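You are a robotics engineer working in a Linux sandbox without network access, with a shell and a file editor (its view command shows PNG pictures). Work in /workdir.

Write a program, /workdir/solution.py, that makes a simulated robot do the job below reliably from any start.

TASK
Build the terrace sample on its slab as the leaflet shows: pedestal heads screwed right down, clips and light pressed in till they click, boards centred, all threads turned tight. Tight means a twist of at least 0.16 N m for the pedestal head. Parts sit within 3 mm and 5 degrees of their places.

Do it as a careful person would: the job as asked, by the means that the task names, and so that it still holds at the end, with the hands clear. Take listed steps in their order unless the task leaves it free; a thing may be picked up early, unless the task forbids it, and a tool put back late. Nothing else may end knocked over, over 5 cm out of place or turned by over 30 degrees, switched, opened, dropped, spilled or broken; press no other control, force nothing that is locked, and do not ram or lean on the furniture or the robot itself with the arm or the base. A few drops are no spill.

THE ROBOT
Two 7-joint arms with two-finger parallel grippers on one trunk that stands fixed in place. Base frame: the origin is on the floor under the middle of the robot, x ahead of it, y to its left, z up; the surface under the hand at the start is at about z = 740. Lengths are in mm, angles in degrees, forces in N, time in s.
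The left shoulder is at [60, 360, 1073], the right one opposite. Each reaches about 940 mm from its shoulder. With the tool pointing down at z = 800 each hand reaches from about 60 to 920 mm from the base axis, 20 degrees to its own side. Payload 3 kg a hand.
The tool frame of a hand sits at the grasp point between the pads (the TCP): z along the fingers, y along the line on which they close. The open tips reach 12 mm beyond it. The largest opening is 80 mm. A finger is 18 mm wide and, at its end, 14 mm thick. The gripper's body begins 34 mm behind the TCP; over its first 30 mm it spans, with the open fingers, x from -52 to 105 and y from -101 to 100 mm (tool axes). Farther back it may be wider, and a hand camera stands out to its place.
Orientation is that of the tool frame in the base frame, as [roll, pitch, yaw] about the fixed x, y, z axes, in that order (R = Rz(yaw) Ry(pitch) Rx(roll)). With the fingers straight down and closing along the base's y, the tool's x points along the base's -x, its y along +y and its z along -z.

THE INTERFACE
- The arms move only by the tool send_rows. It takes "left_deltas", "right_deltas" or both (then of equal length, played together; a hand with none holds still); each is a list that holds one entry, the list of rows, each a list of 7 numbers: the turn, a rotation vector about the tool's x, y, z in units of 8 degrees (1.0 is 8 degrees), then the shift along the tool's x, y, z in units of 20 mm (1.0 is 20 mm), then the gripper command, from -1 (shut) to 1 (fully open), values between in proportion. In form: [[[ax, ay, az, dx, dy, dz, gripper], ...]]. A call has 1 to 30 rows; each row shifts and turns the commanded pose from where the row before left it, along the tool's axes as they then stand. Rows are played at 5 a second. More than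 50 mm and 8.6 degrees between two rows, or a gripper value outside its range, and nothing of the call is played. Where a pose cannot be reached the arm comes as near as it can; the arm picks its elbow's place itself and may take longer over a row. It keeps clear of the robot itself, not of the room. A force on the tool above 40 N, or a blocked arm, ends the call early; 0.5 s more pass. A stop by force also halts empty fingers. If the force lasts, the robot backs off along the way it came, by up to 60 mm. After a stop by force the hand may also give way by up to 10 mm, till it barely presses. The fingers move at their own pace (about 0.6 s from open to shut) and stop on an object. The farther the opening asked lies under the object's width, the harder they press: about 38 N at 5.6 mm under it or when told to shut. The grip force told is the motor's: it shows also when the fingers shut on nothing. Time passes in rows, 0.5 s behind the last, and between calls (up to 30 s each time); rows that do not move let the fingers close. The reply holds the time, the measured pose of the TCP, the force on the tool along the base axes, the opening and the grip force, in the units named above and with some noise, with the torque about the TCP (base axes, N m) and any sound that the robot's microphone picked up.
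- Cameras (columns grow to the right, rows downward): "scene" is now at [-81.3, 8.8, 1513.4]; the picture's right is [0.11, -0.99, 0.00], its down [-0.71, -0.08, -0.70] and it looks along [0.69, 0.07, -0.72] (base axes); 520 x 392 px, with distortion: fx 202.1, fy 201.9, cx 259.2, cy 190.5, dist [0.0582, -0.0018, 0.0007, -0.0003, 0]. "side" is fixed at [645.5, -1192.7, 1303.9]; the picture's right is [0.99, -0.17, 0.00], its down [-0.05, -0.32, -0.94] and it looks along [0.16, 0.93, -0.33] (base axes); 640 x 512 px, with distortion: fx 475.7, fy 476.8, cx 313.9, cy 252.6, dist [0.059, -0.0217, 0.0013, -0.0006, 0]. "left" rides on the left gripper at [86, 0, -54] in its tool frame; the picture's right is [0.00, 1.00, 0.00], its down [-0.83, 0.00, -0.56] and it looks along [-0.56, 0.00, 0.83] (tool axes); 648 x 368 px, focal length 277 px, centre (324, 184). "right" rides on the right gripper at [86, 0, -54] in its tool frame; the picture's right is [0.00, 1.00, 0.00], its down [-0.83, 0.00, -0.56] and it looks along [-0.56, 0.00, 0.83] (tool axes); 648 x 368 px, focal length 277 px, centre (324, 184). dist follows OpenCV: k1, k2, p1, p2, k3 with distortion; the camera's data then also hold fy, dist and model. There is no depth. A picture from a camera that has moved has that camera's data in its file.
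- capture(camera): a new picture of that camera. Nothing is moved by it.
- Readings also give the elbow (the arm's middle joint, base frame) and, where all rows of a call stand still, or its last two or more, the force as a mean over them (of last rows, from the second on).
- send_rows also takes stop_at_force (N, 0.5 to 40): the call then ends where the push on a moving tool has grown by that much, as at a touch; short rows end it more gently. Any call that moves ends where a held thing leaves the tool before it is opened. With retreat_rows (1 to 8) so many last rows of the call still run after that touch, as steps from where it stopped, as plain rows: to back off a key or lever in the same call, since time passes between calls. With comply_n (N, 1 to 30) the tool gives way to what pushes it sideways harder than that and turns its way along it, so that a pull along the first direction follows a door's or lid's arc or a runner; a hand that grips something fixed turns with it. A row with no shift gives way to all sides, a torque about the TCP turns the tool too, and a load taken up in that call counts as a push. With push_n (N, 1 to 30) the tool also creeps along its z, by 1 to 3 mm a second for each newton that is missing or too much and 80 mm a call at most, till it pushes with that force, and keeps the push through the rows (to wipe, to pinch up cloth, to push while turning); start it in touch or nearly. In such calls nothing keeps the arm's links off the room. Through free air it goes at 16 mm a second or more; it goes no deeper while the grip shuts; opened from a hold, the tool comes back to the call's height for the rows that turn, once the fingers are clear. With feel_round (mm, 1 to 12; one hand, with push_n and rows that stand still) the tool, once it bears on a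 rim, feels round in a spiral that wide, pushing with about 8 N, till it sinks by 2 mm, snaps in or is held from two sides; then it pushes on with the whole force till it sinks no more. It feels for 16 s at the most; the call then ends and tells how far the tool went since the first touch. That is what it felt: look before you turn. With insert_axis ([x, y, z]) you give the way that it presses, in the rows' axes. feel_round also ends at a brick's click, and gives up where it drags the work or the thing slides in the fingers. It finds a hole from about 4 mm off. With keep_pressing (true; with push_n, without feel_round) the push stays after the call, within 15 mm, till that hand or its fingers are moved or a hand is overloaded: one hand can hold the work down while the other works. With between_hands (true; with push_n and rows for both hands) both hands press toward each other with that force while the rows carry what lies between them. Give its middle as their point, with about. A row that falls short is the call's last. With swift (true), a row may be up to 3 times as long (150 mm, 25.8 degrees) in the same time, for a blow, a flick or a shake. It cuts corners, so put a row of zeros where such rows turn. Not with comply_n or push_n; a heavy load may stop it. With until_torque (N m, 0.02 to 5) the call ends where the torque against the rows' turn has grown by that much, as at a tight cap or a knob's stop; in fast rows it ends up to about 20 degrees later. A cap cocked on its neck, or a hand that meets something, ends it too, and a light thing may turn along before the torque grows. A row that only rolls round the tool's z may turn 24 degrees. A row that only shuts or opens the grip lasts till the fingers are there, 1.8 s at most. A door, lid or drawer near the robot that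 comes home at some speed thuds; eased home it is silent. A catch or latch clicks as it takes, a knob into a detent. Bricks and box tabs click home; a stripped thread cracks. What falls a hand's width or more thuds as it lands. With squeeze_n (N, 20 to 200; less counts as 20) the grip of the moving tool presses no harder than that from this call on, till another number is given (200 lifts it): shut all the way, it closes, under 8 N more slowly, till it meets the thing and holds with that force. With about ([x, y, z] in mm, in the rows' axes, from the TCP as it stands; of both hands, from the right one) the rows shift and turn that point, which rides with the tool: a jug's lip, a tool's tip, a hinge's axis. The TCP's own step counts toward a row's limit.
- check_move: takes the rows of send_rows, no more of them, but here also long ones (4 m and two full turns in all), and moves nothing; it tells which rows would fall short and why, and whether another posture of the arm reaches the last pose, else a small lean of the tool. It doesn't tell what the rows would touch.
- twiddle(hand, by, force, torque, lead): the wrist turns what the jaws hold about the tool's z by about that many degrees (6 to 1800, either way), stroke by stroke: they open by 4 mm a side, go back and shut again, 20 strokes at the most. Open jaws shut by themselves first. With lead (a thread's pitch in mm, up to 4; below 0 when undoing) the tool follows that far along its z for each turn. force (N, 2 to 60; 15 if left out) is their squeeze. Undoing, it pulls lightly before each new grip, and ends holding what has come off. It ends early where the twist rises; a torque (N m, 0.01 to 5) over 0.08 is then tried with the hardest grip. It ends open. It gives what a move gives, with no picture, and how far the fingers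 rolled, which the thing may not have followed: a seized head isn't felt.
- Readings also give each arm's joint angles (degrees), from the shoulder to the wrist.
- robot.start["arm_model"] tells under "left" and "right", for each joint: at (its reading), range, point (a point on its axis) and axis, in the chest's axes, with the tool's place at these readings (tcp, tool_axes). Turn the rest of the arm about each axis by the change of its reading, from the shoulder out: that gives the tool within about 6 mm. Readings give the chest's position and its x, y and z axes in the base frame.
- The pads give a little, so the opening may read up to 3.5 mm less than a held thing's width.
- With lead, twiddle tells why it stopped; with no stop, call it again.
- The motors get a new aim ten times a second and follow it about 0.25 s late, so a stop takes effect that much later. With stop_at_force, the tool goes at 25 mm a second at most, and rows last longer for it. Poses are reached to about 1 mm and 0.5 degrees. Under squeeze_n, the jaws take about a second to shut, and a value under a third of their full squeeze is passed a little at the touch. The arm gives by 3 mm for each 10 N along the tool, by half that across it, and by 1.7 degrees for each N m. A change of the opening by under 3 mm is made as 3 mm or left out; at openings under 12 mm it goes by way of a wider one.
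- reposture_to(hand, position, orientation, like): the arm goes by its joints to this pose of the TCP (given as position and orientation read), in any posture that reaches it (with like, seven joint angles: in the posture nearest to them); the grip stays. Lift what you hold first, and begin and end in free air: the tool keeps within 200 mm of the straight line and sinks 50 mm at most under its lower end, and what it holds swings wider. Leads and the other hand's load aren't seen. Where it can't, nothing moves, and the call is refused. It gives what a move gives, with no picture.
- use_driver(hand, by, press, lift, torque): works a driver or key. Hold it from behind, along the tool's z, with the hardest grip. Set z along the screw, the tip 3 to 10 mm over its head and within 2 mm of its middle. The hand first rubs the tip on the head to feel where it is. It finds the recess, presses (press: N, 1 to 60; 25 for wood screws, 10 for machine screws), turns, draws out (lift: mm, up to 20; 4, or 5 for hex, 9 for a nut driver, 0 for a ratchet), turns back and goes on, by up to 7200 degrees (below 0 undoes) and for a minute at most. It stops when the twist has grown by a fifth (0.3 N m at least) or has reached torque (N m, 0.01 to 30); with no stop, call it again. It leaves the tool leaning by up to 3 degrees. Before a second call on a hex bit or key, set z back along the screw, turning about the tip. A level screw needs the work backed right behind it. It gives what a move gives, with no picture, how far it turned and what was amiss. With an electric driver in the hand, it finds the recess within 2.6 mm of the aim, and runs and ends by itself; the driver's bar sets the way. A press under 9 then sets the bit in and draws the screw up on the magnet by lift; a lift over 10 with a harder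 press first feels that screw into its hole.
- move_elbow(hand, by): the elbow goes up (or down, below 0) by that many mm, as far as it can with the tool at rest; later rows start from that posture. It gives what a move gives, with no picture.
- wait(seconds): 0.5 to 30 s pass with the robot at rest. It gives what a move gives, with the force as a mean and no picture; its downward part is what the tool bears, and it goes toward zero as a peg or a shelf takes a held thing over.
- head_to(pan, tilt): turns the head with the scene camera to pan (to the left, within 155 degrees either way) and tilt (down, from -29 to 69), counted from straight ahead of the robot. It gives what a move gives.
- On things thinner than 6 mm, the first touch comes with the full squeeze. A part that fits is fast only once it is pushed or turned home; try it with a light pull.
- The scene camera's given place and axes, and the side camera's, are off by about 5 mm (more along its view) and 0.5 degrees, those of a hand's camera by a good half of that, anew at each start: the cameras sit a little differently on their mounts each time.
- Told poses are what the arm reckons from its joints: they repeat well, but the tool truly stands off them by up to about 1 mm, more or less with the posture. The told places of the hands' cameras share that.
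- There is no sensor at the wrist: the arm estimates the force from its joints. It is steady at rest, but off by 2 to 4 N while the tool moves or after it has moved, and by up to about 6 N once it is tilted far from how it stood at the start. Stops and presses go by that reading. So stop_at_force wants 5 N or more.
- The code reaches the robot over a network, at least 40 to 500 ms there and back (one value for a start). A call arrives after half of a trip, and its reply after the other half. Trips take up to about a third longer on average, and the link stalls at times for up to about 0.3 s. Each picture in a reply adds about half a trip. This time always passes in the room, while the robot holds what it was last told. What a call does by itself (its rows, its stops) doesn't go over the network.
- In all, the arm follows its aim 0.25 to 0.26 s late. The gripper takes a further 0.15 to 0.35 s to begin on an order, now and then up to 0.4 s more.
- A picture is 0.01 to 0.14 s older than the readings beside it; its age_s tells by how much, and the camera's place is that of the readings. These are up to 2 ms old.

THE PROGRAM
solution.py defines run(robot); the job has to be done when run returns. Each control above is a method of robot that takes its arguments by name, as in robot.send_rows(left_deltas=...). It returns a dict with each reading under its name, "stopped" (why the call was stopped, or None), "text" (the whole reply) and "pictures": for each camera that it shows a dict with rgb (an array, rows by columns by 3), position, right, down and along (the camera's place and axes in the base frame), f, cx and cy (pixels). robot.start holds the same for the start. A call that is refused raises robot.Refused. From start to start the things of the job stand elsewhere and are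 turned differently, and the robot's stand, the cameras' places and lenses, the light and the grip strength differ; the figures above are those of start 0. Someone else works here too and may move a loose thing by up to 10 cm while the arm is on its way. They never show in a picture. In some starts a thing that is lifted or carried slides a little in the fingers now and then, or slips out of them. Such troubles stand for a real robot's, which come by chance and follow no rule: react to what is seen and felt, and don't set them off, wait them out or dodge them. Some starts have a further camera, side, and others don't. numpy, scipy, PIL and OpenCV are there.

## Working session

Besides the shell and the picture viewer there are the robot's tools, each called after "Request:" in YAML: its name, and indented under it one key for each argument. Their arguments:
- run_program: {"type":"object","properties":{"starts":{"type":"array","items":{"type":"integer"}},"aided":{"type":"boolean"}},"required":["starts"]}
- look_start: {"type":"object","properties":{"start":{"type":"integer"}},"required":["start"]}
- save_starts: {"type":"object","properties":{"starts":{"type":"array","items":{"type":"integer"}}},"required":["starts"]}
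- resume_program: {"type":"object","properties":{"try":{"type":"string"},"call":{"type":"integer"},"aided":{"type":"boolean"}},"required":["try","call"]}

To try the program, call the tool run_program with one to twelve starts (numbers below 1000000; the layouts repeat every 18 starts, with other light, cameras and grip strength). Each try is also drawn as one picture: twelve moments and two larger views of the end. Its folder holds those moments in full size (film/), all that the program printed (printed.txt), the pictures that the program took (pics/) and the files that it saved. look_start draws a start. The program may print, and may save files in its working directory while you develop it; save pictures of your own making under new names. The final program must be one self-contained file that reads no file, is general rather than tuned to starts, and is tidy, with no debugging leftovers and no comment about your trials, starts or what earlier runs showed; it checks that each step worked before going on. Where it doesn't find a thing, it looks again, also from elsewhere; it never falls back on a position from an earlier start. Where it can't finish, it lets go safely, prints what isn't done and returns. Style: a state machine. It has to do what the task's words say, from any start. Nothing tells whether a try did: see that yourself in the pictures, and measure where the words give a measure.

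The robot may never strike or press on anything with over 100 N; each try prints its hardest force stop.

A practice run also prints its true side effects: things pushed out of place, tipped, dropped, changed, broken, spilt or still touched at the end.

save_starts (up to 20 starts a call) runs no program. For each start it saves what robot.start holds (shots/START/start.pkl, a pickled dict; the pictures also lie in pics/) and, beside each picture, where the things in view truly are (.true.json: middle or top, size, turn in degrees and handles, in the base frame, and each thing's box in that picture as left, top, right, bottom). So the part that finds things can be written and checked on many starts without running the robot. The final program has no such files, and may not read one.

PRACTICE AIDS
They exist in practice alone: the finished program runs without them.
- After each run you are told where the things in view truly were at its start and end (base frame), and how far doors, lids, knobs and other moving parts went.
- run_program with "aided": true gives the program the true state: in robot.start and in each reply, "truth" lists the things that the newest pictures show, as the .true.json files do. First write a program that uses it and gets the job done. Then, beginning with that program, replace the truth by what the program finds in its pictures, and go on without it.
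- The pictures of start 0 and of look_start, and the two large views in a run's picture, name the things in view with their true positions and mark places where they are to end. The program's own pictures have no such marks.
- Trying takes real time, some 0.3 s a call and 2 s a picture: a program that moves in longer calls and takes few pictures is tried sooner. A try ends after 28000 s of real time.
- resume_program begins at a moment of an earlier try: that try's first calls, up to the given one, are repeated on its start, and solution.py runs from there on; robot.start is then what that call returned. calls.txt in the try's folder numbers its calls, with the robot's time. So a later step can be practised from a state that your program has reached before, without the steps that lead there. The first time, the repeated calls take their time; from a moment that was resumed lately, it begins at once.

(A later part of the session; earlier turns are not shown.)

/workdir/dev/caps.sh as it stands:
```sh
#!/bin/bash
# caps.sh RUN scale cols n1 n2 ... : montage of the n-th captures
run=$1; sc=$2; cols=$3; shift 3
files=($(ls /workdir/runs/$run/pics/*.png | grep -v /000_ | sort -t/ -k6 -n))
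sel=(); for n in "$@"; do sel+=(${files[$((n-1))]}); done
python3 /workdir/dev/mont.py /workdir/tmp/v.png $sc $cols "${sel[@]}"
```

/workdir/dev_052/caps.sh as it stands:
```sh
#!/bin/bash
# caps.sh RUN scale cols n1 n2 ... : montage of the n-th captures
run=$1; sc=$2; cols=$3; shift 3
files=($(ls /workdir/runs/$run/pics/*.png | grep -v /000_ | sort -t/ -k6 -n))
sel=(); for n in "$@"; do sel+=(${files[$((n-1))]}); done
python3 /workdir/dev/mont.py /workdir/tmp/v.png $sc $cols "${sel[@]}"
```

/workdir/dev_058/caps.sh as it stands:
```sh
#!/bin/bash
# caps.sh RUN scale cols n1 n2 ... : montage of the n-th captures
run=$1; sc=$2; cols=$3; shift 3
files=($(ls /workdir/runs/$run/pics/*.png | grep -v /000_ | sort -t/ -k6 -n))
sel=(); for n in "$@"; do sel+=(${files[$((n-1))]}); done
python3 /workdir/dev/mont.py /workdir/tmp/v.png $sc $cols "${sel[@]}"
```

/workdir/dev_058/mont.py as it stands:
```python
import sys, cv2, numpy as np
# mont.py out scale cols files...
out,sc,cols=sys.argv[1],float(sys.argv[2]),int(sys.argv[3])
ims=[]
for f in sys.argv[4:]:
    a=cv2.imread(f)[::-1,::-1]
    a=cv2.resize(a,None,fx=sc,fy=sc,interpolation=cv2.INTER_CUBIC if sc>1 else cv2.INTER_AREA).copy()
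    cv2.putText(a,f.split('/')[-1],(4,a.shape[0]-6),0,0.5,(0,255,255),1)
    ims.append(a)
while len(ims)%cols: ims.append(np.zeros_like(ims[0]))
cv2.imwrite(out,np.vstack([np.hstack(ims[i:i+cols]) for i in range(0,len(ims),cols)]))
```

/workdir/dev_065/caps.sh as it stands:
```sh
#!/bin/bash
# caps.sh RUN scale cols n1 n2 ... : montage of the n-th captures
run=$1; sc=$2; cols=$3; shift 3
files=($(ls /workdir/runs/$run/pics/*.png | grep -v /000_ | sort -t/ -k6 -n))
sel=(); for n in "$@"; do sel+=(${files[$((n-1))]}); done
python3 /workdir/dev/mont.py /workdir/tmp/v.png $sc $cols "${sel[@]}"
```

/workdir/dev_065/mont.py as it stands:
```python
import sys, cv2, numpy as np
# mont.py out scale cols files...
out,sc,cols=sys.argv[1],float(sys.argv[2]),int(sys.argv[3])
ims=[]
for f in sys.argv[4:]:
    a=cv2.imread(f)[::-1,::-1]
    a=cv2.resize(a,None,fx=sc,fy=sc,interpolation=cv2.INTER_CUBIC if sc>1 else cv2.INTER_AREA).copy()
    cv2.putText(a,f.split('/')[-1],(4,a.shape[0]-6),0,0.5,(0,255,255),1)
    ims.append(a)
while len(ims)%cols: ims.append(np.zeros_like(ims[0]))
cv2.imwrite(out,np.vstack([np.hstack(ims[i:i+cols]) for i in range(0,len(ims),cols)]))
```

Request:
run_program:
  starts: [277,278,279,280,281,282,288,292,293,310,311,328]

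```text
start 277: the program ran to its end; ended at 1036 s after 591 calls; force stops 1, the hardest at 40 N; side effects: none; picture: runs/065_start277/film.png
truly, at the start (base frame, mm): pedestal slab middle [739.0, 75.0, 766.0], turned -96.0 degrees; joist pad middle [696.0, -297.0, 744.0], turned -94.0 degrees; joist pad middle [715.0, -360.0, 744.0], turned -83.0 degrees; joist pad middle [778.0, -292.0, 744.0], turned -88.0 degrees; joist pad middle [840.0, -386.0, 744.0], turned -87.0 degrees; aluminium joist middle [861.0, 417.0, 752.0], turned -13.0 degrees; aluminium joist middle [864.0, -240.0, 752.0], turned 0.0 degrees; reeded teak board middle [572.0, 380.0, 750.0], turned -88.0 degrees; drilled teak board middle [756.0, 368.0, 750.0], turned -89.0 degrees; reeded teak board middle [671.0, 393.0, 750.0], turned -89.0 degrees; pedestal head middle [701.0, -142.0, 766.0], turned -97.0 degrees; pedestal head middle [714.0, -225.0, 766.0], turned -85.0 degrees; pedestal head middle [780.0, -121.0, 766.0], turned -83.0 degrees; pedestal head middle [795.0, -220.0, 766.0], turned -95.0 degrees; board clip middle [589.0, -151.0, 754.0], turned -93.0 degrees; board clip middle [586.0, -199.0, 754.0], turned -93.0 degrees
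truly, at the end (base frame, mm): pedestal slab middle [719.0, 72.0, 766.0], turned -97.0 degrees; joist pad middle [797.0, -17.0, 807.0], turned -115.0 degrees; joist pad middle [641.0, 162.0, 807.0], turned -30.0 degrees; joist pad middle [815.0, 142.0, 807.0], turned -49.0 degrees; joist pad middle [622.0, 3.0, 807.0], turned -63.0 degrees; aluminium joist middle [727.0, 151.0, 823.0], turned 83.0 degrees; aluminium joist middle [709.0, -6.0, 823.0], turned -97.0 degrees; reeded teak board middle [783.0, 65.0, 846.0], turned -97.0 degrees; drilled teak board middle [718.0, 73.0, 846.0], turned -96.0 degrees; reeded teak board middle [652.0, 80.0, 846.0], turned -97.0 degrees; pedestal head middle [816.0, 142.0, 804.0], turned -75.0 degrees; pedestal head middle [797.0, -17.0, 804.0], turned -57.0 degrees; pedestal head middle [623.0, 3.0, 804.0], turned -65.0 degrees; pedestal head middle [641.0, 162.0, 804.0], turned -40.0 degrees; board clip middle [727.0, 151.0, 837.0], turned -70.0 degrees; board clip middle [709.0, -6.0, 837.0], turned -83.0 degrees
SIGHT: the head isn't where it was
PRESS: the left arm was stopped: stopped in row 2 (left hand): the force on the tool passed its limit at 40 N (the readings are from after the stop); the commanded pose is now the measured one

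start 278: the program ran to its end; ended at 1016 s after 592 calls; force stops 0; side effects: none; picture: runs/065_start278/film.png
truly, at the start (base frame, mm): pedestal slab middle [726.0, 75.0, 766.0], turned -94.0 degrees; joist pad middle [708.0, -269.0, 744.0], turned -76.0 degrees; joist pad middle [677.0, -352.0, 744.0], turned -105.0 degrees; joist pad middle [770.0, -276.0, 744.0], turned -87.0 degrees; joist pad middle [826.0, -400.0, 744.0], turned -58.0 degrees; aluminium joist middle [860.0, 387.0, 752.0], turned 4.0 degrees; aluminium joist middle [892.0, -251.0, 752.0], turned -25.0 degrees; reeded teak board middle [583.0, 381.0, 750.0], turned -83.0 degrees; drilled teak board middle [761.0, 363.0, 750.0], turned -88.0 degrees; reeded teak board middle [680.0, 365.0, 750.0], turned -90.0 degrees; pedestal head middle [713.0, -126.0, 766.0], turned -91.0 degrees; pedestal head middle [712.0, -195.0, 766.0], turned -93.0 degrees; pedestal head middle [789.0, -124.0, 766.0], turned -89.0 degrees; pedestal head middle [785.0, -203.0, 766.0], turned -86.0 degrees; board clip middle [564.0, -123.0, 754.0], turned -85.0 degrees; board clip middle [568.0, -171.0, 754.0], turned -85.0 degrees
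truly, at the end (base frame, mm): pedestal slab middle [708.0, 74.0, 766.0], turned -94.0 degrees; joist pad middle [801.0, 147.0, 807.0], turned -36.0 degrees; joist pad middle [614.0, 2.0, 807.0], turned -64.0 degrees; joist pad middle [626.0, 160.0, 807.0], turned -46.0 degrees; joist pad middle [789.0, -12.0, 807.0], turned -17.0 degrees; aluminium joist middle [713.0, 153.0, 823.0], turned 86.0 degrees; aluminium joist middle [701.0, -5.0, 823.0], turned -94.0 degrees; reeded teak board middle [772.0, 70.0, 846.0], turned -94.0 degrees; drilled teak board middle [707.0, 74.0, 846.0], turned -94.0 degrees; reeded teak board middle [642.0, 79.0, 846.0], turned -94.0 degrees; pedestal head middle [802.0, 147.0, 804.0], turned -54.0 degrees; pedestal head middle [626.0, 161.0, 804.0], turned -35.0 degrees; pedestal head middle [614.0, 1.0, 804.0], turned -78.0 degrees; pedestal head middle [789.0, -12.0, 804.0], turned -59.0 degrees; board clip middle [713.0, 153.0, 837.0], turned -59.0 degrees; board clip middle [767.0, -10.0, 837.0], turned -75.0 degrees

start 279: the program ran to its end; ended at 921 s after 575 calls; force stops 0; side effects: none; picture: runs/065_start279/film.png
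truly, at the start (base frame, mm): pedestal slab middle [716.0, 63.0, 766.0], turned -98.0 degrees; joist pad middle [698.0, -282.0, 744.0], turned -91.0 degrees; joist pad middle [643.0, -376.0, 744.0], turned -78.0 degrees; joist pad middle [768.0, -291.0, 744.0], turned -100.0 degrees; joist pad middle [725.0, -383.0, 744.0], turned -104.0 degrees; aluminium joist middle [842.0, 392.0, 752.0], turned 2.0 degrees; aluminium joist middle [876.0, -260.0, 752.0], turned 10.0 degrees; reeded teak board middle [568.0, 373.0, 750.0], turned -92.0 degrees; drilled teak board middle [765.0, 364.0, 750.0], turned -90.0 degrees; reeded teak board middle [660.0, 359.0, 750.0], turned -95.0 degrees; pedestal head middle [715.0, -143.0, 766.0], turned -90.0 degrees; pedestal head middle [693.0, -217.0, 766.0], turned -95.0 degrees; pedestal head middle [794.0, -132.0, 766.0], turned -87.0 degrees; pedestal head middle [769.0, -219.0, 766.0], turned -85.0 degrees; board clip middle [566.0, -148.0, 754.0], turned -86.0 degrees; board clip middle [569.0, -196.0, 754.0], turned -86.0 degrees
truly, at the end (base frame, mm): pedestal slab middle [698.0, 62.0, 766.0], turned -99.0 degrees; joist pad middle [598.0, -3.0, 807.0], turned -63.0 degrees; joist pad middle [624.0, 155.0, 807.0], turned -28.0 degrees; joist pad middle [797.0, 127.0, 807.0], turned -64.0 degrees; joist pad middle [771.0, -32.0, 807.0], turned -68.0 degrees; aluminium joist middle [710.0, 141.0, 823.0], turned 80.0 degrees; aluminium joist middle [684.0, -17.0, 823.0], turned -99.0 degrees; reeded teak board middle [763.0, 51.0, 846.0], turned -100.0 degrees; drilled teak board middle [697.0, 61.0, 846.0], turned -99.0 degrees; reeded teak board middle [632.0, 73.0, 846.0], turned -99.0 degrees; pedestal head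 middle [798.0, 127.0, 804.0], turned -68.0 degrees; pedestal head middle [624.0, 156.0, 804.0], turned -57.0 degrees; pedestal head middle [598.0, -2.0, 804.0], turned -79.0 degrees; pedestal head middle [771.0, -31.0, 804.0], turned -52.0 degrees; marker light middle [697.0, 61.0, 858.0], turned -65.0 degrees; clip holder middle [594.0, -227.0, 746.0], turned -86.0 degrees
GRASP: the jaws didn't close on the pad

start 280: the program ran to its end; ended at 925 s after 574 calls; force stops 0; side effects: none; picture: runs/065_start280/film.png
truly, at the start (base frame, mm): pedestal slab middle [741.0, 61.0, 766.0], turned -90.0 degrees; joist pad middle [714.0, -294.0, 744.0], turned -119.0 degrees; joist pad middle [672.0, -397.0, 744.0], turned -99.0 degrees; joist pad middle [792.0, -296.0, 744.0], turned -94.0 degrees; joist pad middle [757.0, -364.0, 744.0], turned -92.0 degrees; aluminium joist middle [903.0, 398.0, 752.0], turned -22.0 degrees; aluminium joist middle [863.0, -245.0, 752.0], turned -3.0 degrees; reeded teak board middle [584.0, 403.0, 750.0], turned -88.0 degrees; drilled teak board middle [764.0, 342.0, 750.0], turned -88.0 degrees; reeded teak board middle [671.0, 341.0, 750.0], turned -93.0 degrees; pedestal head middle [700.0, -125.0, 766.0], turned -84.0 degrees; pedestal head middle [702.0, -206.0, 766.0], turned -101.0 degrees; pedestal head middle [795.0, -144.0, 766.0], turned -89.0 degrees; pedestal head middle [776.0, -221.0, 766.0], turned -88.0 degrees; board clip middle [588.0, -127.0, 754.0], turned -93.0 degrees; board clip middle [586.0, -175.0, 754.0], turned -93.0 degrees
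truly, at the end (base frame, mm): pedestal slab middle [727.0, 59.0, 766.0], turned -92.0 degrees; joist pad middle [641.0, 142.0, 807.0], turned -90.0 degrees; joist pad middle [813.0, -23.0, 807.0], turned -69.0 degrees; joist pad middle [817.0, 136.0, 807.0], turned -51.0 degrees; joist pad middle [637.0, -18.0, 807.0], turned -49.0 degrees; aluminium joist middle [729.0, 138.0, 823.0], turned -92.0 degrees; aluminium joist middle [724.0, -20.0, 823.0], turned -92.0 degrees; reeded teak board middle [661.0, 62.0, 846.0], turned -92.0 degrees; drilled teak board middle [726.0, 59.0, 846.0], turned -92.0 degrees; reeded teak board middle [792.0, 57.0, 846.0], turned -92.0 degrees; pedestal head middle [818.0, 137.0, 804.0], turned -58.0 degrees; pedestal head middle [642.0, 142.0, 804.0], turned -53.0 degrees; pedestal head middle [637.0, -18.0, 804.0], turned -60.0 degrees; pedestal head middle [813.0, -23.0, 804.0], turned -62.0 degrees; board clip middle [795.0, 136.0, 837.0], turned -62.0 degrees; board clip middle [729.0, 138.0, 837.0], turned -78.0 degrees

start 281: the program ran to its end; ended at 1104 s after 640 calls; force stops 1, the hardest at 40 N; side effects: none; picture: runs/065_start281/film.png
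truly, at the start (base frame, mm): pedestal slab middle [744.0, 54.0, 766.0], turned -93.0 degrees; joist pad middle [696.0, -276.0, 744.0], turned -91.0 degrees; joist pad middle [643.0, -363.0, 744.0], turned -100.0 degrees; joist pad middle [715.0, -336.0, 744.0], turned -93.0 degrees; joist pad middle [782.0, -392.0, 744.0], turned -102.0 degrees; aluminium joist middle [852.0, 416.0, 752.0], turned -9.0 degrees; aluminium joist middle [855.0, -253.0, 752.0], turned 4.0 degrees; reeded teak board middle [570.0, 384.0, 750.0], turned -90.0 degrees; drilled teak board middle [763.0, 349.0, 750.0], turned -90.0 degrees; reeded teak board middle [661.0, 358.0, 750.0], turned -96.0 degrees; pedestal head middle [690.0, -134.0, 766.0], turned -99.0 degrees; pedestal head middle [709.0, -211.0, 766.0], turned -87.0 degrees; pedestal head middle [780.0, -143.0, 766.0], turned -84.0 degrees; pedestal head middle [785.0, -213.0, 766.0], turned -90.0 degrees; board clip middle [574.0, -135.0, 754.0], turned -96.0 degrees; board clip middle [569.0, -182.0, 754.0], turned -96.0 degrees
truly, at the end (base frame, mm): pedestal slab middle [726.0, 52.0, 766.0], turned -94.0 degrees; joist pad middle [818.0, 126.0, 807.0], turned -79.0 degrees; joist pad middle [632.0, -21.0, 807.0], turned -52.0 degrees; joist pad middle [643.0, 137.0, 807.0], turned -51.0 degrees; joist pad middle [808.0, -33.0, 807.0], turned -75.0 degrees; aluminium joist middle [730.0, 131.0, 823.0], turned 86.0 degrees; aluminium joist middle [720.0, -27.0, 823.0], turned -94.0 degrees; reeded teak board middle [790.0, 48.0, 846.0], turned -94.0 degrees; drilled teak board middle [725.0, 52.0, 846.0], turned -94.0 degrees; reeded teak board middle [660.0, 57.0, 846.0], turned -94.0 degrees; pedestal head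 middle [819.0, 127.0, 804.0], turned -75.0 degrees; pedestal head middle [809.0, -33.0, 804.0], turned -62.0 degrees; pedestal head middle [643.0, 138.0, 804.0], turned -61.0 degrees; pedestal head middle [633.0, -22.0, 804.0], turned -47.0 degrees; board clip middle [796.0, 127.0, 837.0], turned -70.0 degrees; board clip middle [730.0, 131.0, 837.0], turned -70.0 degrees
LOWER: the pad doesn't go into its place
LOWER: the pad doesn't go into its place
PRESS: the left arm was stopped: stopped in row 1 (left hand): the force on the tool passed its limit at 40 N (the readings are from after the stop); the commanded pose is now the measured one

start 282: the program ran to its end; ended at 1118 s after 609 calls; force stops 0; side effects: none; picture: runs/065_start282/film.png
truly, at the start (base frame, mm): pedestal slab middle [708.0, 80.0, 766.0], turned -90.0 degrees; joist pad middle [710.0, -301.0, 744.0], turned -92.0 degrees; joist pad middle [673.0, -395.0, 744.0], turned -59.0 degrees; joist pad middle [796.0, -290.0, 744.0], turned -81.0 degrees; joist pad middle [814.0, -389.0, 744.0], turned -103.0 degrees; aluminium joist middle [837.0, 334.0, 752.0], turned 1.0 degrees; aluminium joist middle [898.0, -222.0, 752.0], turned 10.0 degrees; reeded teak board middle [586.0, 417.0, 750.0], turned -95.0 degrees; drilled teak board middle [759.0, 401.0, 750.0], turned -87.0 degrees; reeded teak board middle [675.0, 379.0, 750.0], turned -90.0 degrees; pedestal head middle [710.0, -113.0, 766.0], turned -86.0 degrees; pedestal head middle [711.0, -186.0, 766.0], turned -92.0 degrees; pedestal head middle [783.0, -133.0, 766.0], turned -84.0 degrees; pedestal head middle [819.0, -222.0, 766.0], turned -90.0 degrees; board clip middle [594.0, -143.0, 754.0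], turned -94.0 degrees; board clip middle [590.0, -191.0, 754.0], turned -94.0 degrees
truly, at the end (base frame, mm): pedestal slab middle [689.0, 79.0, 766.0], turned -92.0 degrees; joist pad middle [598.0, 1.0, 807.0], turned -56.0 degrees; joist pad middle [774.0, -4.0, 807.0], turned -31.0 degrees; joist pad middle [778.0, 156.0, 807.0], turned -37.0 degrees; joist pad middle [603.0, 161.0, 807.0], turned -46.0 degrees; aluminium joist middle [690.0, 158.0, 823.0], turned 88.0 degrees; aluminium joist middle [686.0, 0.0, 823.0], turned -92.0 degrees; reeded teak board middle [622.0, 81.0, 846.0], turned -92.0 degrees; drilled teak board middle [687.0, 79.0, 846.0], turned -92.0 degrees; reeded teak board middle [753.0, 76.0, 846.0], turned -92.0 degrees; pedestal head middle [779.0, 156.0, 804.0], turned -76.0 degrees; pedestal head middle [774.0, -4.0, 804.0], turned -73.0 degrees; pedestal head middle [603.0, 161.0, 804.0], turned -54.0 degrees; pedestal head middle [598.0, 1.0, 804.0], turned -51.0 degrees; marker light middle [687.0, 79.0, 858.0], turned -67.0 degrees; clip holder middle [611.0, -225.0, 746.0], turned -94.0 degrees
CARRY: the pad left the fingers

start 288: the program ran to its end; ended at 1617 s after 942 calls; force stops 0; side effects: none; picture: runs/065_start288/film.png
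truly, at the start (base frame, mm): pedestal slab middle [715.0, 59.0, 766.0], turned -94.0 degrees; joist pad middle [710.0, -287.0, 744.0], turned -82.0 degrees; joist pad middle [723.0, -404.0, 744.0], turned -89.0 degrees; joist pad middle [784.0, -301.0, 744.0], turned -86.0 degrees; joist pad middle [799.0, -401.0, 744.0], turned -116.0 degrees; aluminium joist middle [851.0, 347.0, 752.0], turned 4.0 degrees; aluminium joist middle [893.0, -253.0, 752.0], turned 15.0 degrees; reeded teak board middle [590.0, 362.0, 750.0], turned -90.0 degrees; drilled teak board middle [772.0, 385.0, 750.0], turned -88.0 degrees; reeded teak board middle [682.0, 361.0, 750.0], turned -96.0 degrees; pedestal head middle [704.0, -135.0, 766.0], turned -83.0 degrees; pedestal head middle [703.0, -211.0, 766.0], turned -85.0 degrees; pedestal head middle [791.0, -140.0, 766.0], turned -85.0 degrees; pedestal head middle [785.0, -213.0, 766.0], turned -90.0 degrees; board clip middle [563.0, -150.0, 754.0], turned -80.0 degrees; board clip middle [571.0, -197.0, 754.0], turned -80.0 degrees
truly, at the end (base frame, mm): pedestal slab middle [690.0, 59.0, 766.0], turned -95.0 degrees; joist pad middle [785.0, 132.0, 807.0], turned -41.0 degrees; joist pad middle [771.0, -28.0, 807.0], turned -64.0 degrees; joist pad middle [596.0, -14.0, 807.0], turned -61.0 degrees; joist pad middle [609.0, 146.0, 807.0], turned -61.0 degrees; aluminium joist middle [698.0, 139.0, 823.0], turned 85.0 degrees; aluminium joist middle [684.0, -20.0, 823.0], turned -95.0 degrees; reeded teak board middle [590.0, 362.0, 750.0], turned -90.0 degrees; drilled teak board middle [772.0, 385.0, 750.0], turned -88.0 degrees; reeded teak board middle [682.0, 361.0, 750.0], turned -96.0 degrees; pedestal head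 middle [785.0, 131.0, 804.0], turned -38.0 degrees; pedestal head middle [771.0, -28.0, 804.0], turned -62.0 degrees; pedestal head middle [610.0, 146.0, 804.0], turned -64.0 degrees; pedestal head middle [596.0, -13.0, 804.0], turned -54.0 degrees; board clip middle [562.0, -151.0, 754.0], turned -80.0 degrees; board clip middle [764.0, 134.0, 837.0], turned -39.0 degrees
SIGHT: the head isn't where it was
CARRY: the clip left the fingers
PUSH: the clip doesn't go home
PUSH: the clip doesn't go home
PUSH: the clip doesn't go home
PUSH: the clip doesn't go home
PUSH: the clip doesn't go home
PUSH: the clip doesn't go home
PUSH: the clip doesn't go home
PUSH: the clip doesn't go home
PUSH: the clip doesn't go home
PUSH: the clip doesn't go home
PUSH: the clip doesn't go home
PUSH: the clip doesn't go home
PUSH: the clip doesn't go home
PUSH: the clip doesn't go home
Not done: clip, clip, clip, clip, clip, board, board, drilled board, light

start 292: the program ran to its end; ended at 1108 s after 656 calls; force stops 0; side effects: none; picture: runs/065_start292/film.png
truly, at the start (base frame, mm): pedestal slab middle [740.0, 82.0, 766.0], turned -87.0 degrees; joist pad middle [721.0, -293.0, 744.0], turned -93.0 degrees; joist pad middle [590.0, -385.0, 744.0], turned -94.0 degrees; joist pad middle [780.0, -290.0, 744.0], turned -90.0 degrees; joist pad middle [668.0, -392.0, 744.0], turned -84.0 degrees; aluminium joist middle [857.0, 349.0, 752.0], turned -8.0 degrees; aluminium joist middle [932.0, -217.0, 752.0], turned 16.0 degrees; reeded teak board middle [583.0, 406.0, 750.0], turned -92.0 degrees; drilled teak board middle [770.0, 370.0, 750.0], turned -90.0 degrees; reeded teak board middle [686.0, 389.0, 750.0], turned -89.0 degrees; pedestal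 head middle [702.0, -142.0, 766.0], turned -85.0 degrees; pedestal head middle [704.0, -220.0, 766.0], turned -98.0 degrees; pedestal head middle [787.0, -137.0, 766.0], turned -86.0 degrees; pedestal head middle [789.0, -223.0, 766.0], turned -94.0 degrees; board clip middle [571.0, -155.0, 754.0], turned -87.0 degrees; board clip middle [574.0, -203.0, 754.0], turned -87.0 degrees
truly, at the end (base frame, mm): pedestal slab middle [722.0, 79.0, 766.0], turned -89.0 degrees; joist pad middle [632.0, 157.0, 807.0], turned -63.0 degrees; joist pad middle [634.0, -2.0, 807.0], turned -63.0 degrees; joist pad middle [808.0, 160.0, 807.0], turned -44.0 degrees; joist pad middle [810.0, 1.0, 807.0], turned -53.0 degrees; aluminium joist middle [720.0, 158.0, 823.0], turned 91.0 degrees; aluminium joist middle [722.0, 0.0, 823.0], turned -89.0 degrees; reeded teak board middle [655.0, 77.0, 846.0], turned -89.0 degrees; drilled teak board middle [720.0, 79.0, 846.0], turned -89.0 degrees; reeded teak board middle [786.0, 80.0, 846.0], turned -89.0 degrees; pedestal head middle [808.0, 161.0, 804.0], turned -52.0 degrees; pedestal head middle [632.0, 158.0, 804.0], turned -55.0 degrees; pedestal head middle [635.0, -2.0, 804.0], turned -36.0 degrees; pedestal head middle [811.0, 1.0, 804.0], turned -65.0 degrees; board clip middle [720.0, 158.0, 837.0], turned -70.0 degrees; board clip middle [656.0, -1.0, 837.0], turned -71.0 degrees
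LOWER: the pad doesn't go into its place
LOWER: the pad doesn't go into its place

start 293: the program ran to its end; ended at 1040 s after 594 calls; force stops 0; side effects: none; picture: runs/065_start293/film.png
truly, at the start (base frame, mm): pedestal slab middle [738.0, 57.0, 766.0], turned -89.0 degrees; joist pad middle [689.0, -286.0, 744.0], turned -85.0 degrees; joist pad middle [593.0, -388.0, 744.0], turned -77.0 degrees; joist pad middle [754.0, -298.0, 744.0], turned -84.0 degrees; joist pad middle [685.0, -358.0, 744.0], turned -105.0 degrees; aluminium joist middle [941.0, 368.0, 752.0], turned -36.0 degrees; aluminium joist middle [855.0, -242.0, 752.0], turned 1.0 degrees; reeded teak board middle [566.0, 365.0, 750.0], turned -90.0 degrees; drilled teak board middle [784.0, 333.0, 750.0], turned -84.0 degrees; reeded teak board middle [643.0, 390.0, 750.0], turned -88.0 degrees; pedestal head middle [710.0, -123.0, 766.0], turned -92.0 degrees; pedestal head middle [695.0, -217.0, 766.0], turned -85.0 degrees; pedestal head middle [788.0, -133.0, 766.0], turned -88.0 degrees; pedestal head middle [781.0, -219.0, 766.0], turned -94.0 degrees; board clip middle [576.0, -121.0, 754.0], turned -88.0 degrees; board clip middle [577.0, -169.0, 754.0], turned -88.0 degrees
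truly, at the end (base frame, mm): pedestal slab middle [716.0, 55.0, 766.0], turned -90.0 degrees; joist pad middle [803.0, 135.0, 807.0], turned -39.0 degrees; joist pad middle [803.0, -25.0, 807.0], turned -47.0 degrees; joist pad middle [628.0, 135.0, 807.0], turned -53.0 degrees; joist pad middle [627.0, -24.0, 807.0], turned -75.0 degrees; aluminium joist middle [715.0, 134.0, 823.0], turned -90.0 degrees; aluminium joist middle [715.0, -24.0, 823.0], turned -90.0 degrees; reeded teak board middle [781.0, 55.0, 846.0], turned -90.0 degrees; drilled teak board middle [715.0, 56.0, 846.0], turned -90.0 degrees; reeded teak board middle [649.0, 55.0, 846.0], turned -90.0 degrees; pedestal head middle [804.0, 135.0, 804.0], turned -56.0 degrees; pedestal head middle [628.0, 135.0, 804.0], turned -31.0 degrees; pedestal head middle [628.0, -25.0, 804.0], turned -72.0 degrees; pedestal head middle [804.0, -25.0, 804.0], turned -66.0 degrees; board clip middle [649.0, 134.0, 837.0], turned -72.0 degrees; board clip middle [715.0, 134.0, 837.0], turned -73.0 degrees
LOWER: the joist doesn't go into its place

start 310: the program ran to its end; ended at 995 s after 601 calls; force stops 0; side effects: none; picture: runs/065_start310/film.png
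truly, at the start (base frame, mm): pedestal slab middle [740.0, 82.0, 766.0], turned -87.0 degrees; joist pad middle [721.0, -293.0, 744.0], turned -93.0 degrees; joist pad middle [590.0, -385.0, 744.0], turned -94.0 degrees; joist pad middle [780.0, -290.0, 744.0], turned -90.0 degrees; joist pad middle [668.0, -392.0, 744.0], turned -84.0 degrees; aluminium joist middle [857.0, 349.0, 752.0], turned -8.0 degrees; aluminium joist middle [932.0, -217.0, 752.0], turned 16.0 degrees; reeded teak board middle [583.0, 406.0, 750.0], turned -92.0 degrees; drilled teak board middle [770.0, 370.0, 750.0], turned -90.0 degrees; reeded teak board middle [686.0, 389.0, 750.0], turned -89.0 degrees; pedestal head middle [702.0, -142.0, 766.0], turned -85.0 degrees; pedestal head middle [704.0, -220.0, 766.0], turned -98.0 degrees; pedestal head middle [787.0, -137.0, 766.0], turned -86.0 degrees; pedestal head middle [789.0, -223.0, 766.0], turned -94.0 degrees; board clip middle [571.0, -155.0, 754.0], turned -87.0 degrees; board clip middle [574.0, -203.0, 754.0], turned -87.0 degrees
truly, at the end (base frame, mm): pedestal slab middle [720.0, 85.0, 766.0], turned -88.0 degrees; joist pad middle [629.0, 161.0, 807.0], turned -61.0 degrees; joist pad middle [635.0, 2.0, 807.0], turned -77.0 degrees; joist pad middle [805.0, 167.0, 807.0], turned -44.0 degrees; joist pad middle [810.0, 8.0, 807.0], turned -52.0 degrees; aluminium joist middle [717.0, 164.0, 823.0], turned 92.0 degrees; aluminium joist middle [722.0, 5.0, 823.0], turned -88.0 degrees; reeded teak board middle [785.0, 86.0, 846.0], turned -88.0 degrees; drilled teak board middle [719.0, 85.0, 846.0], turned -88.0 degrees; reeded teak board middle [654.0, 82.0, 846.0], turned -88.0 degrees; pedestal head middle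 [805.0, 168.0, 804.0], turned -57.0 degrees; pedestal head middle [629.0, 161.0, 804.0], turned -79.0 degrees; pedestal head middle [635.0, 1.0, 804.0], turned -51.0 degrees; pedestal head middle [811.0, 8.0, 804.0], turned -61.0 degrees; marker light middle [719.0, 85.0, 858.0], turned -54.0 degrees; clip holder middle [600.0, -233.0, 746.0], turned -86.0 degrees

start 311: the program ran to its end; ended at 983 s after 616 calls; force stops 0; side effects: none; picture: runs/065_start311/film.png
truly, at the start (base frame, mm): pedestal slab middle [738.0, 57.0, 766.0], turned -89.0 degrees; joist pad middle [689.0, -286.0, 744.0], turned -85.0 degrees; joist pad middle [593.0, -388.0, 744.0], turned -77.0 degrees; joist pad middle [754.0, -299.0, 744.0], turned -84.0 degrees; joist pad middle [685.0, -358.0, 744.0], turned -105.0 degrees; aluminium joist middle [941.0, 368.0, 752.0], turned -36.0 degrees; aluminium joist middle [855.0, -242.0, 752.0], turned 1.0 degrees; reeded teak board middle [566.0, 365.0, 750.0], turned -90.0 degrees; drilled teak board middle [784.0, 333.0, 750.0], turned -84.0 degrees; reeded teak board middle [643.0, 390.0, 750.0], turned -88.0 degrees; pedestal head middle [710.0, -123.0, 766.0], turned -92.0 degrees; pedestal head middle [694.0, -217.0, 766.0], turned -85.0 degrees; pedestal head middle [788.0, -133.0, 766.0], turned -88.0 degrees; pedestal head middle [781.0, -219.0, 766.0], turned -94.0 degrees; board clip middle [576.0, -122.0, 754.0], turned -88.0 degrees; board clip middle [577.0, -170.0, 754.0], turned -88.0 degrees
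truly, at the end (base frame, mm): pedestal slab middle [717.0, 55.0, 766.0], turned -91.0 degrees; joist pad middle [806.0, 134.0, 807.0], turned -37.0 degrees; joist pad middle [804.0, -26.0, 807.0], turned -48.0 degrees; joist pad middle [630.0, 136.0, 807.0], turned -55.0 degrees; joist pad middle [628.0, -23.0, 807.0], turned -76.0 degrees; aluminium joist middle [718.0, 135.0, 823.0], turned -91.0 degrees; aluminium joist middle [715.0, -24.0, 823.0], turned -91.0 degrees; reeded teak board middle [782.0, 54.0, 846.0], turned -91.0 degrees; drilled teak board middle [716.0, 55.0, 846.0], turned -91.0 degrees; reeded teak board middle [650.0, 57.0, 846.0], turned -91.0 degrees; pedestal head middle [807.0, 134.0, 804.0], turned -61.0 degrees; pedestal head middle [631.0, 137.0, 804.0], turned -42.0 degrees; pedestal head middle [628.0, -23.0, 804.0], turned -77.0 degrees; pedestal head middle [804.0, -26.0, 804.0], turned -68.0 degrees; marker light middle [716.0, 55.0, 858.0], turned -59.0 degrees; clip holder middle [603.0, -201.0, 746.0], turned -88.0 degrees
GRASP: the jaws didn't close on the pad
SIGHT: the pad isn't where it was

start 328: the program ran to its end; ended at 1130 s after 610 calls; force stops 0; side effects: none; picture: runs/065_start328/film.png
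truly, at the start (base frame, mm): pedestal slab middle [740.0, 82.0, 766.0], turned -87.0 degrees; joist pad middle [721.0, -293.0, 744.0], turned -93.0 degrees; joist pad middle [590.0, -385.0, 744.0], turned -94.0 degrees; joist pad middle [780.0, -290.0, 744.0], turned -90.0 degrees; joist pad middle [668.0, -393.0, 744.0], turned -84.0 degrees; aluminium joist middle [857.0, 349.0, 752.0], turned -8.0 degrees; aluminium joist middle [931.0, -218.0, 752.0], turned 16.0 degrees; reeded teak board middle [584.0, 406.0, 750.0], turned -92.0 degrees; drilled teak board middle [770.0, 370.0, 750.0], turned -90.0 degrees; reeded teak board middle [686.0, 388.0, 750.0], turned -89.0 degrees; pedestal head middle [702.0, -142.0, 766.0], turned -85.0 degrees; pedestal head middle [704.0, -221.0, 766.0], turned -98.0 degrees; pedestal head middle [787.0, -137.0, 766.0], turned -86.0 degrees; pedestal head middle [789.0, -223.0, 766.0], turned -94.0 degrees; board clip middle [571.0, -155.0, 754.0], turned -87.0 degrees; board clip middle [574.0, -203.0, 754.0], turned -87.0 degrees
truly, at the end (base frame, mm): pedestal slab middle [721.0, 82.0, 766.0], turned -89.0 degrees; joist pad middle [630.0, 160.0, 807.0], turned -49.0 degrees; joist pad middle [634.0, 1.0, 807.0], turned -79.0 degrees; joist pad middle [806.0, 165.0, 807.0], turned -59.0 degrees; joist pad middle [810.0, 4.0, 807.0], turned -53.0 degrees; aluminium joist middle [718.0, 161.0, 823.0], turned 91.0 degrees; aluminium joist middle [722.0, 3.0, 823.0], turned -89.0 degrees; reeded teak board middle [654.0, 81.0, 846.0], turned -88.0 degrees; drilled teak board middle [719.0, 82.0, 846.0], turned -88.0 degrees; reeded teak board middle [785.0, 84.0, 846.0], turned -89.0 degrees; pedestal head middle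 [807.0, 164.0, 804.0], turned -55.0 degrees; pedestal head middle [631.0, 160.0, 804.0], turned -55.0 degrees; pedestal head middle [634.0, 0.0, 804.0], turned -52.0 degrees; pedestal head middle [810.0, 4.0, 804.0], turned -66.0 degrees; board clip middle [718.0, 161.0, 837.0], turned -70.0 degrees; board clip middle [656.0, 2.0, 837.0], turned -70.0 degrees
```

```bash
cd /workdir && grep -n wait runs/065_start288/calls.txt | head -6; awk '/capture/{n++; printf "%d:%d ", $1, n}' runs/065_start288/calls.txt | cut -c1-520; echo
```

```text
83:83 172.7 s wait
365:365 686.1 s wait
421:421 781.0 s wait
450:450 831.2 s wait
480:480 882.1 s wait
538:538 971.9 s wait
3:1 5:2 7:3 10:4 12:5 14:6 16:7 19:8 21:9 24:10 36:11 39:12 46:13 79:14 82:15 86:16 93:17 126:18 128:19 135:20 168:21 170:22 177:23 210:24 212:25 219:26 228:27 235:28 243:29 246:30 253:31 261:32 263:33 271:34 279:35 281:36 288:37 296:38 299:39 306:40 314:41 317:42 324:43 333:44 336:45 343:46 356:47 358:48 369:49 371:50 373:51 375:52 377:53 379:54 382:55 389:56 407:57 424:58 426:59 428:60 430:61 432:62 434:63 436:64 453:65 455:66 457:67 459:68 461:69 463:70 465:71 483:72 485:73 487:74 489:75 491:76 493:77 495:78 497
```

```bash
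cd /workdir && sed -n 382,424p runs/065_start288/calls.txt | awk '{printf "%s:%s:%s ", $1,$2,substr($4,1,4)}'; dev/caps.sh 065_start288 1 2 52 54 55 56 57 61 62 63
```

```text
382:730.1:capt 383:736.5:send 384:737.4:send 385:738.9:send 386:740.2:send 387:741.8:send 388:745.3:send 389:745.5:capt 390:746.6:send 391:748.0:send 392:750.1:send 393:751.1:send 394:752.0:send 395:752.9:send 396:753.8:send 397:754.7:send 398:755.6:send 399:756.5:send 400:757.4:send 401:758.3:send 402:759.6:send 403:760.6:send 404:761.9:send 405:763.0:send 406:764.5:send 407:764.7:capt 408:766.5:send 409:767.6:send 410:769.4:send 411:770.3:send 412:771.3:send 413:772.2:send 414:773.1:send 415:774.0:send 416:775.1:send 417:776.0:send 418:776.9:send 419:778.2:send 420:779.3:send 421:781.0:wait 422:782.5:send 423:786.5:send 424:786.7:capt 
```

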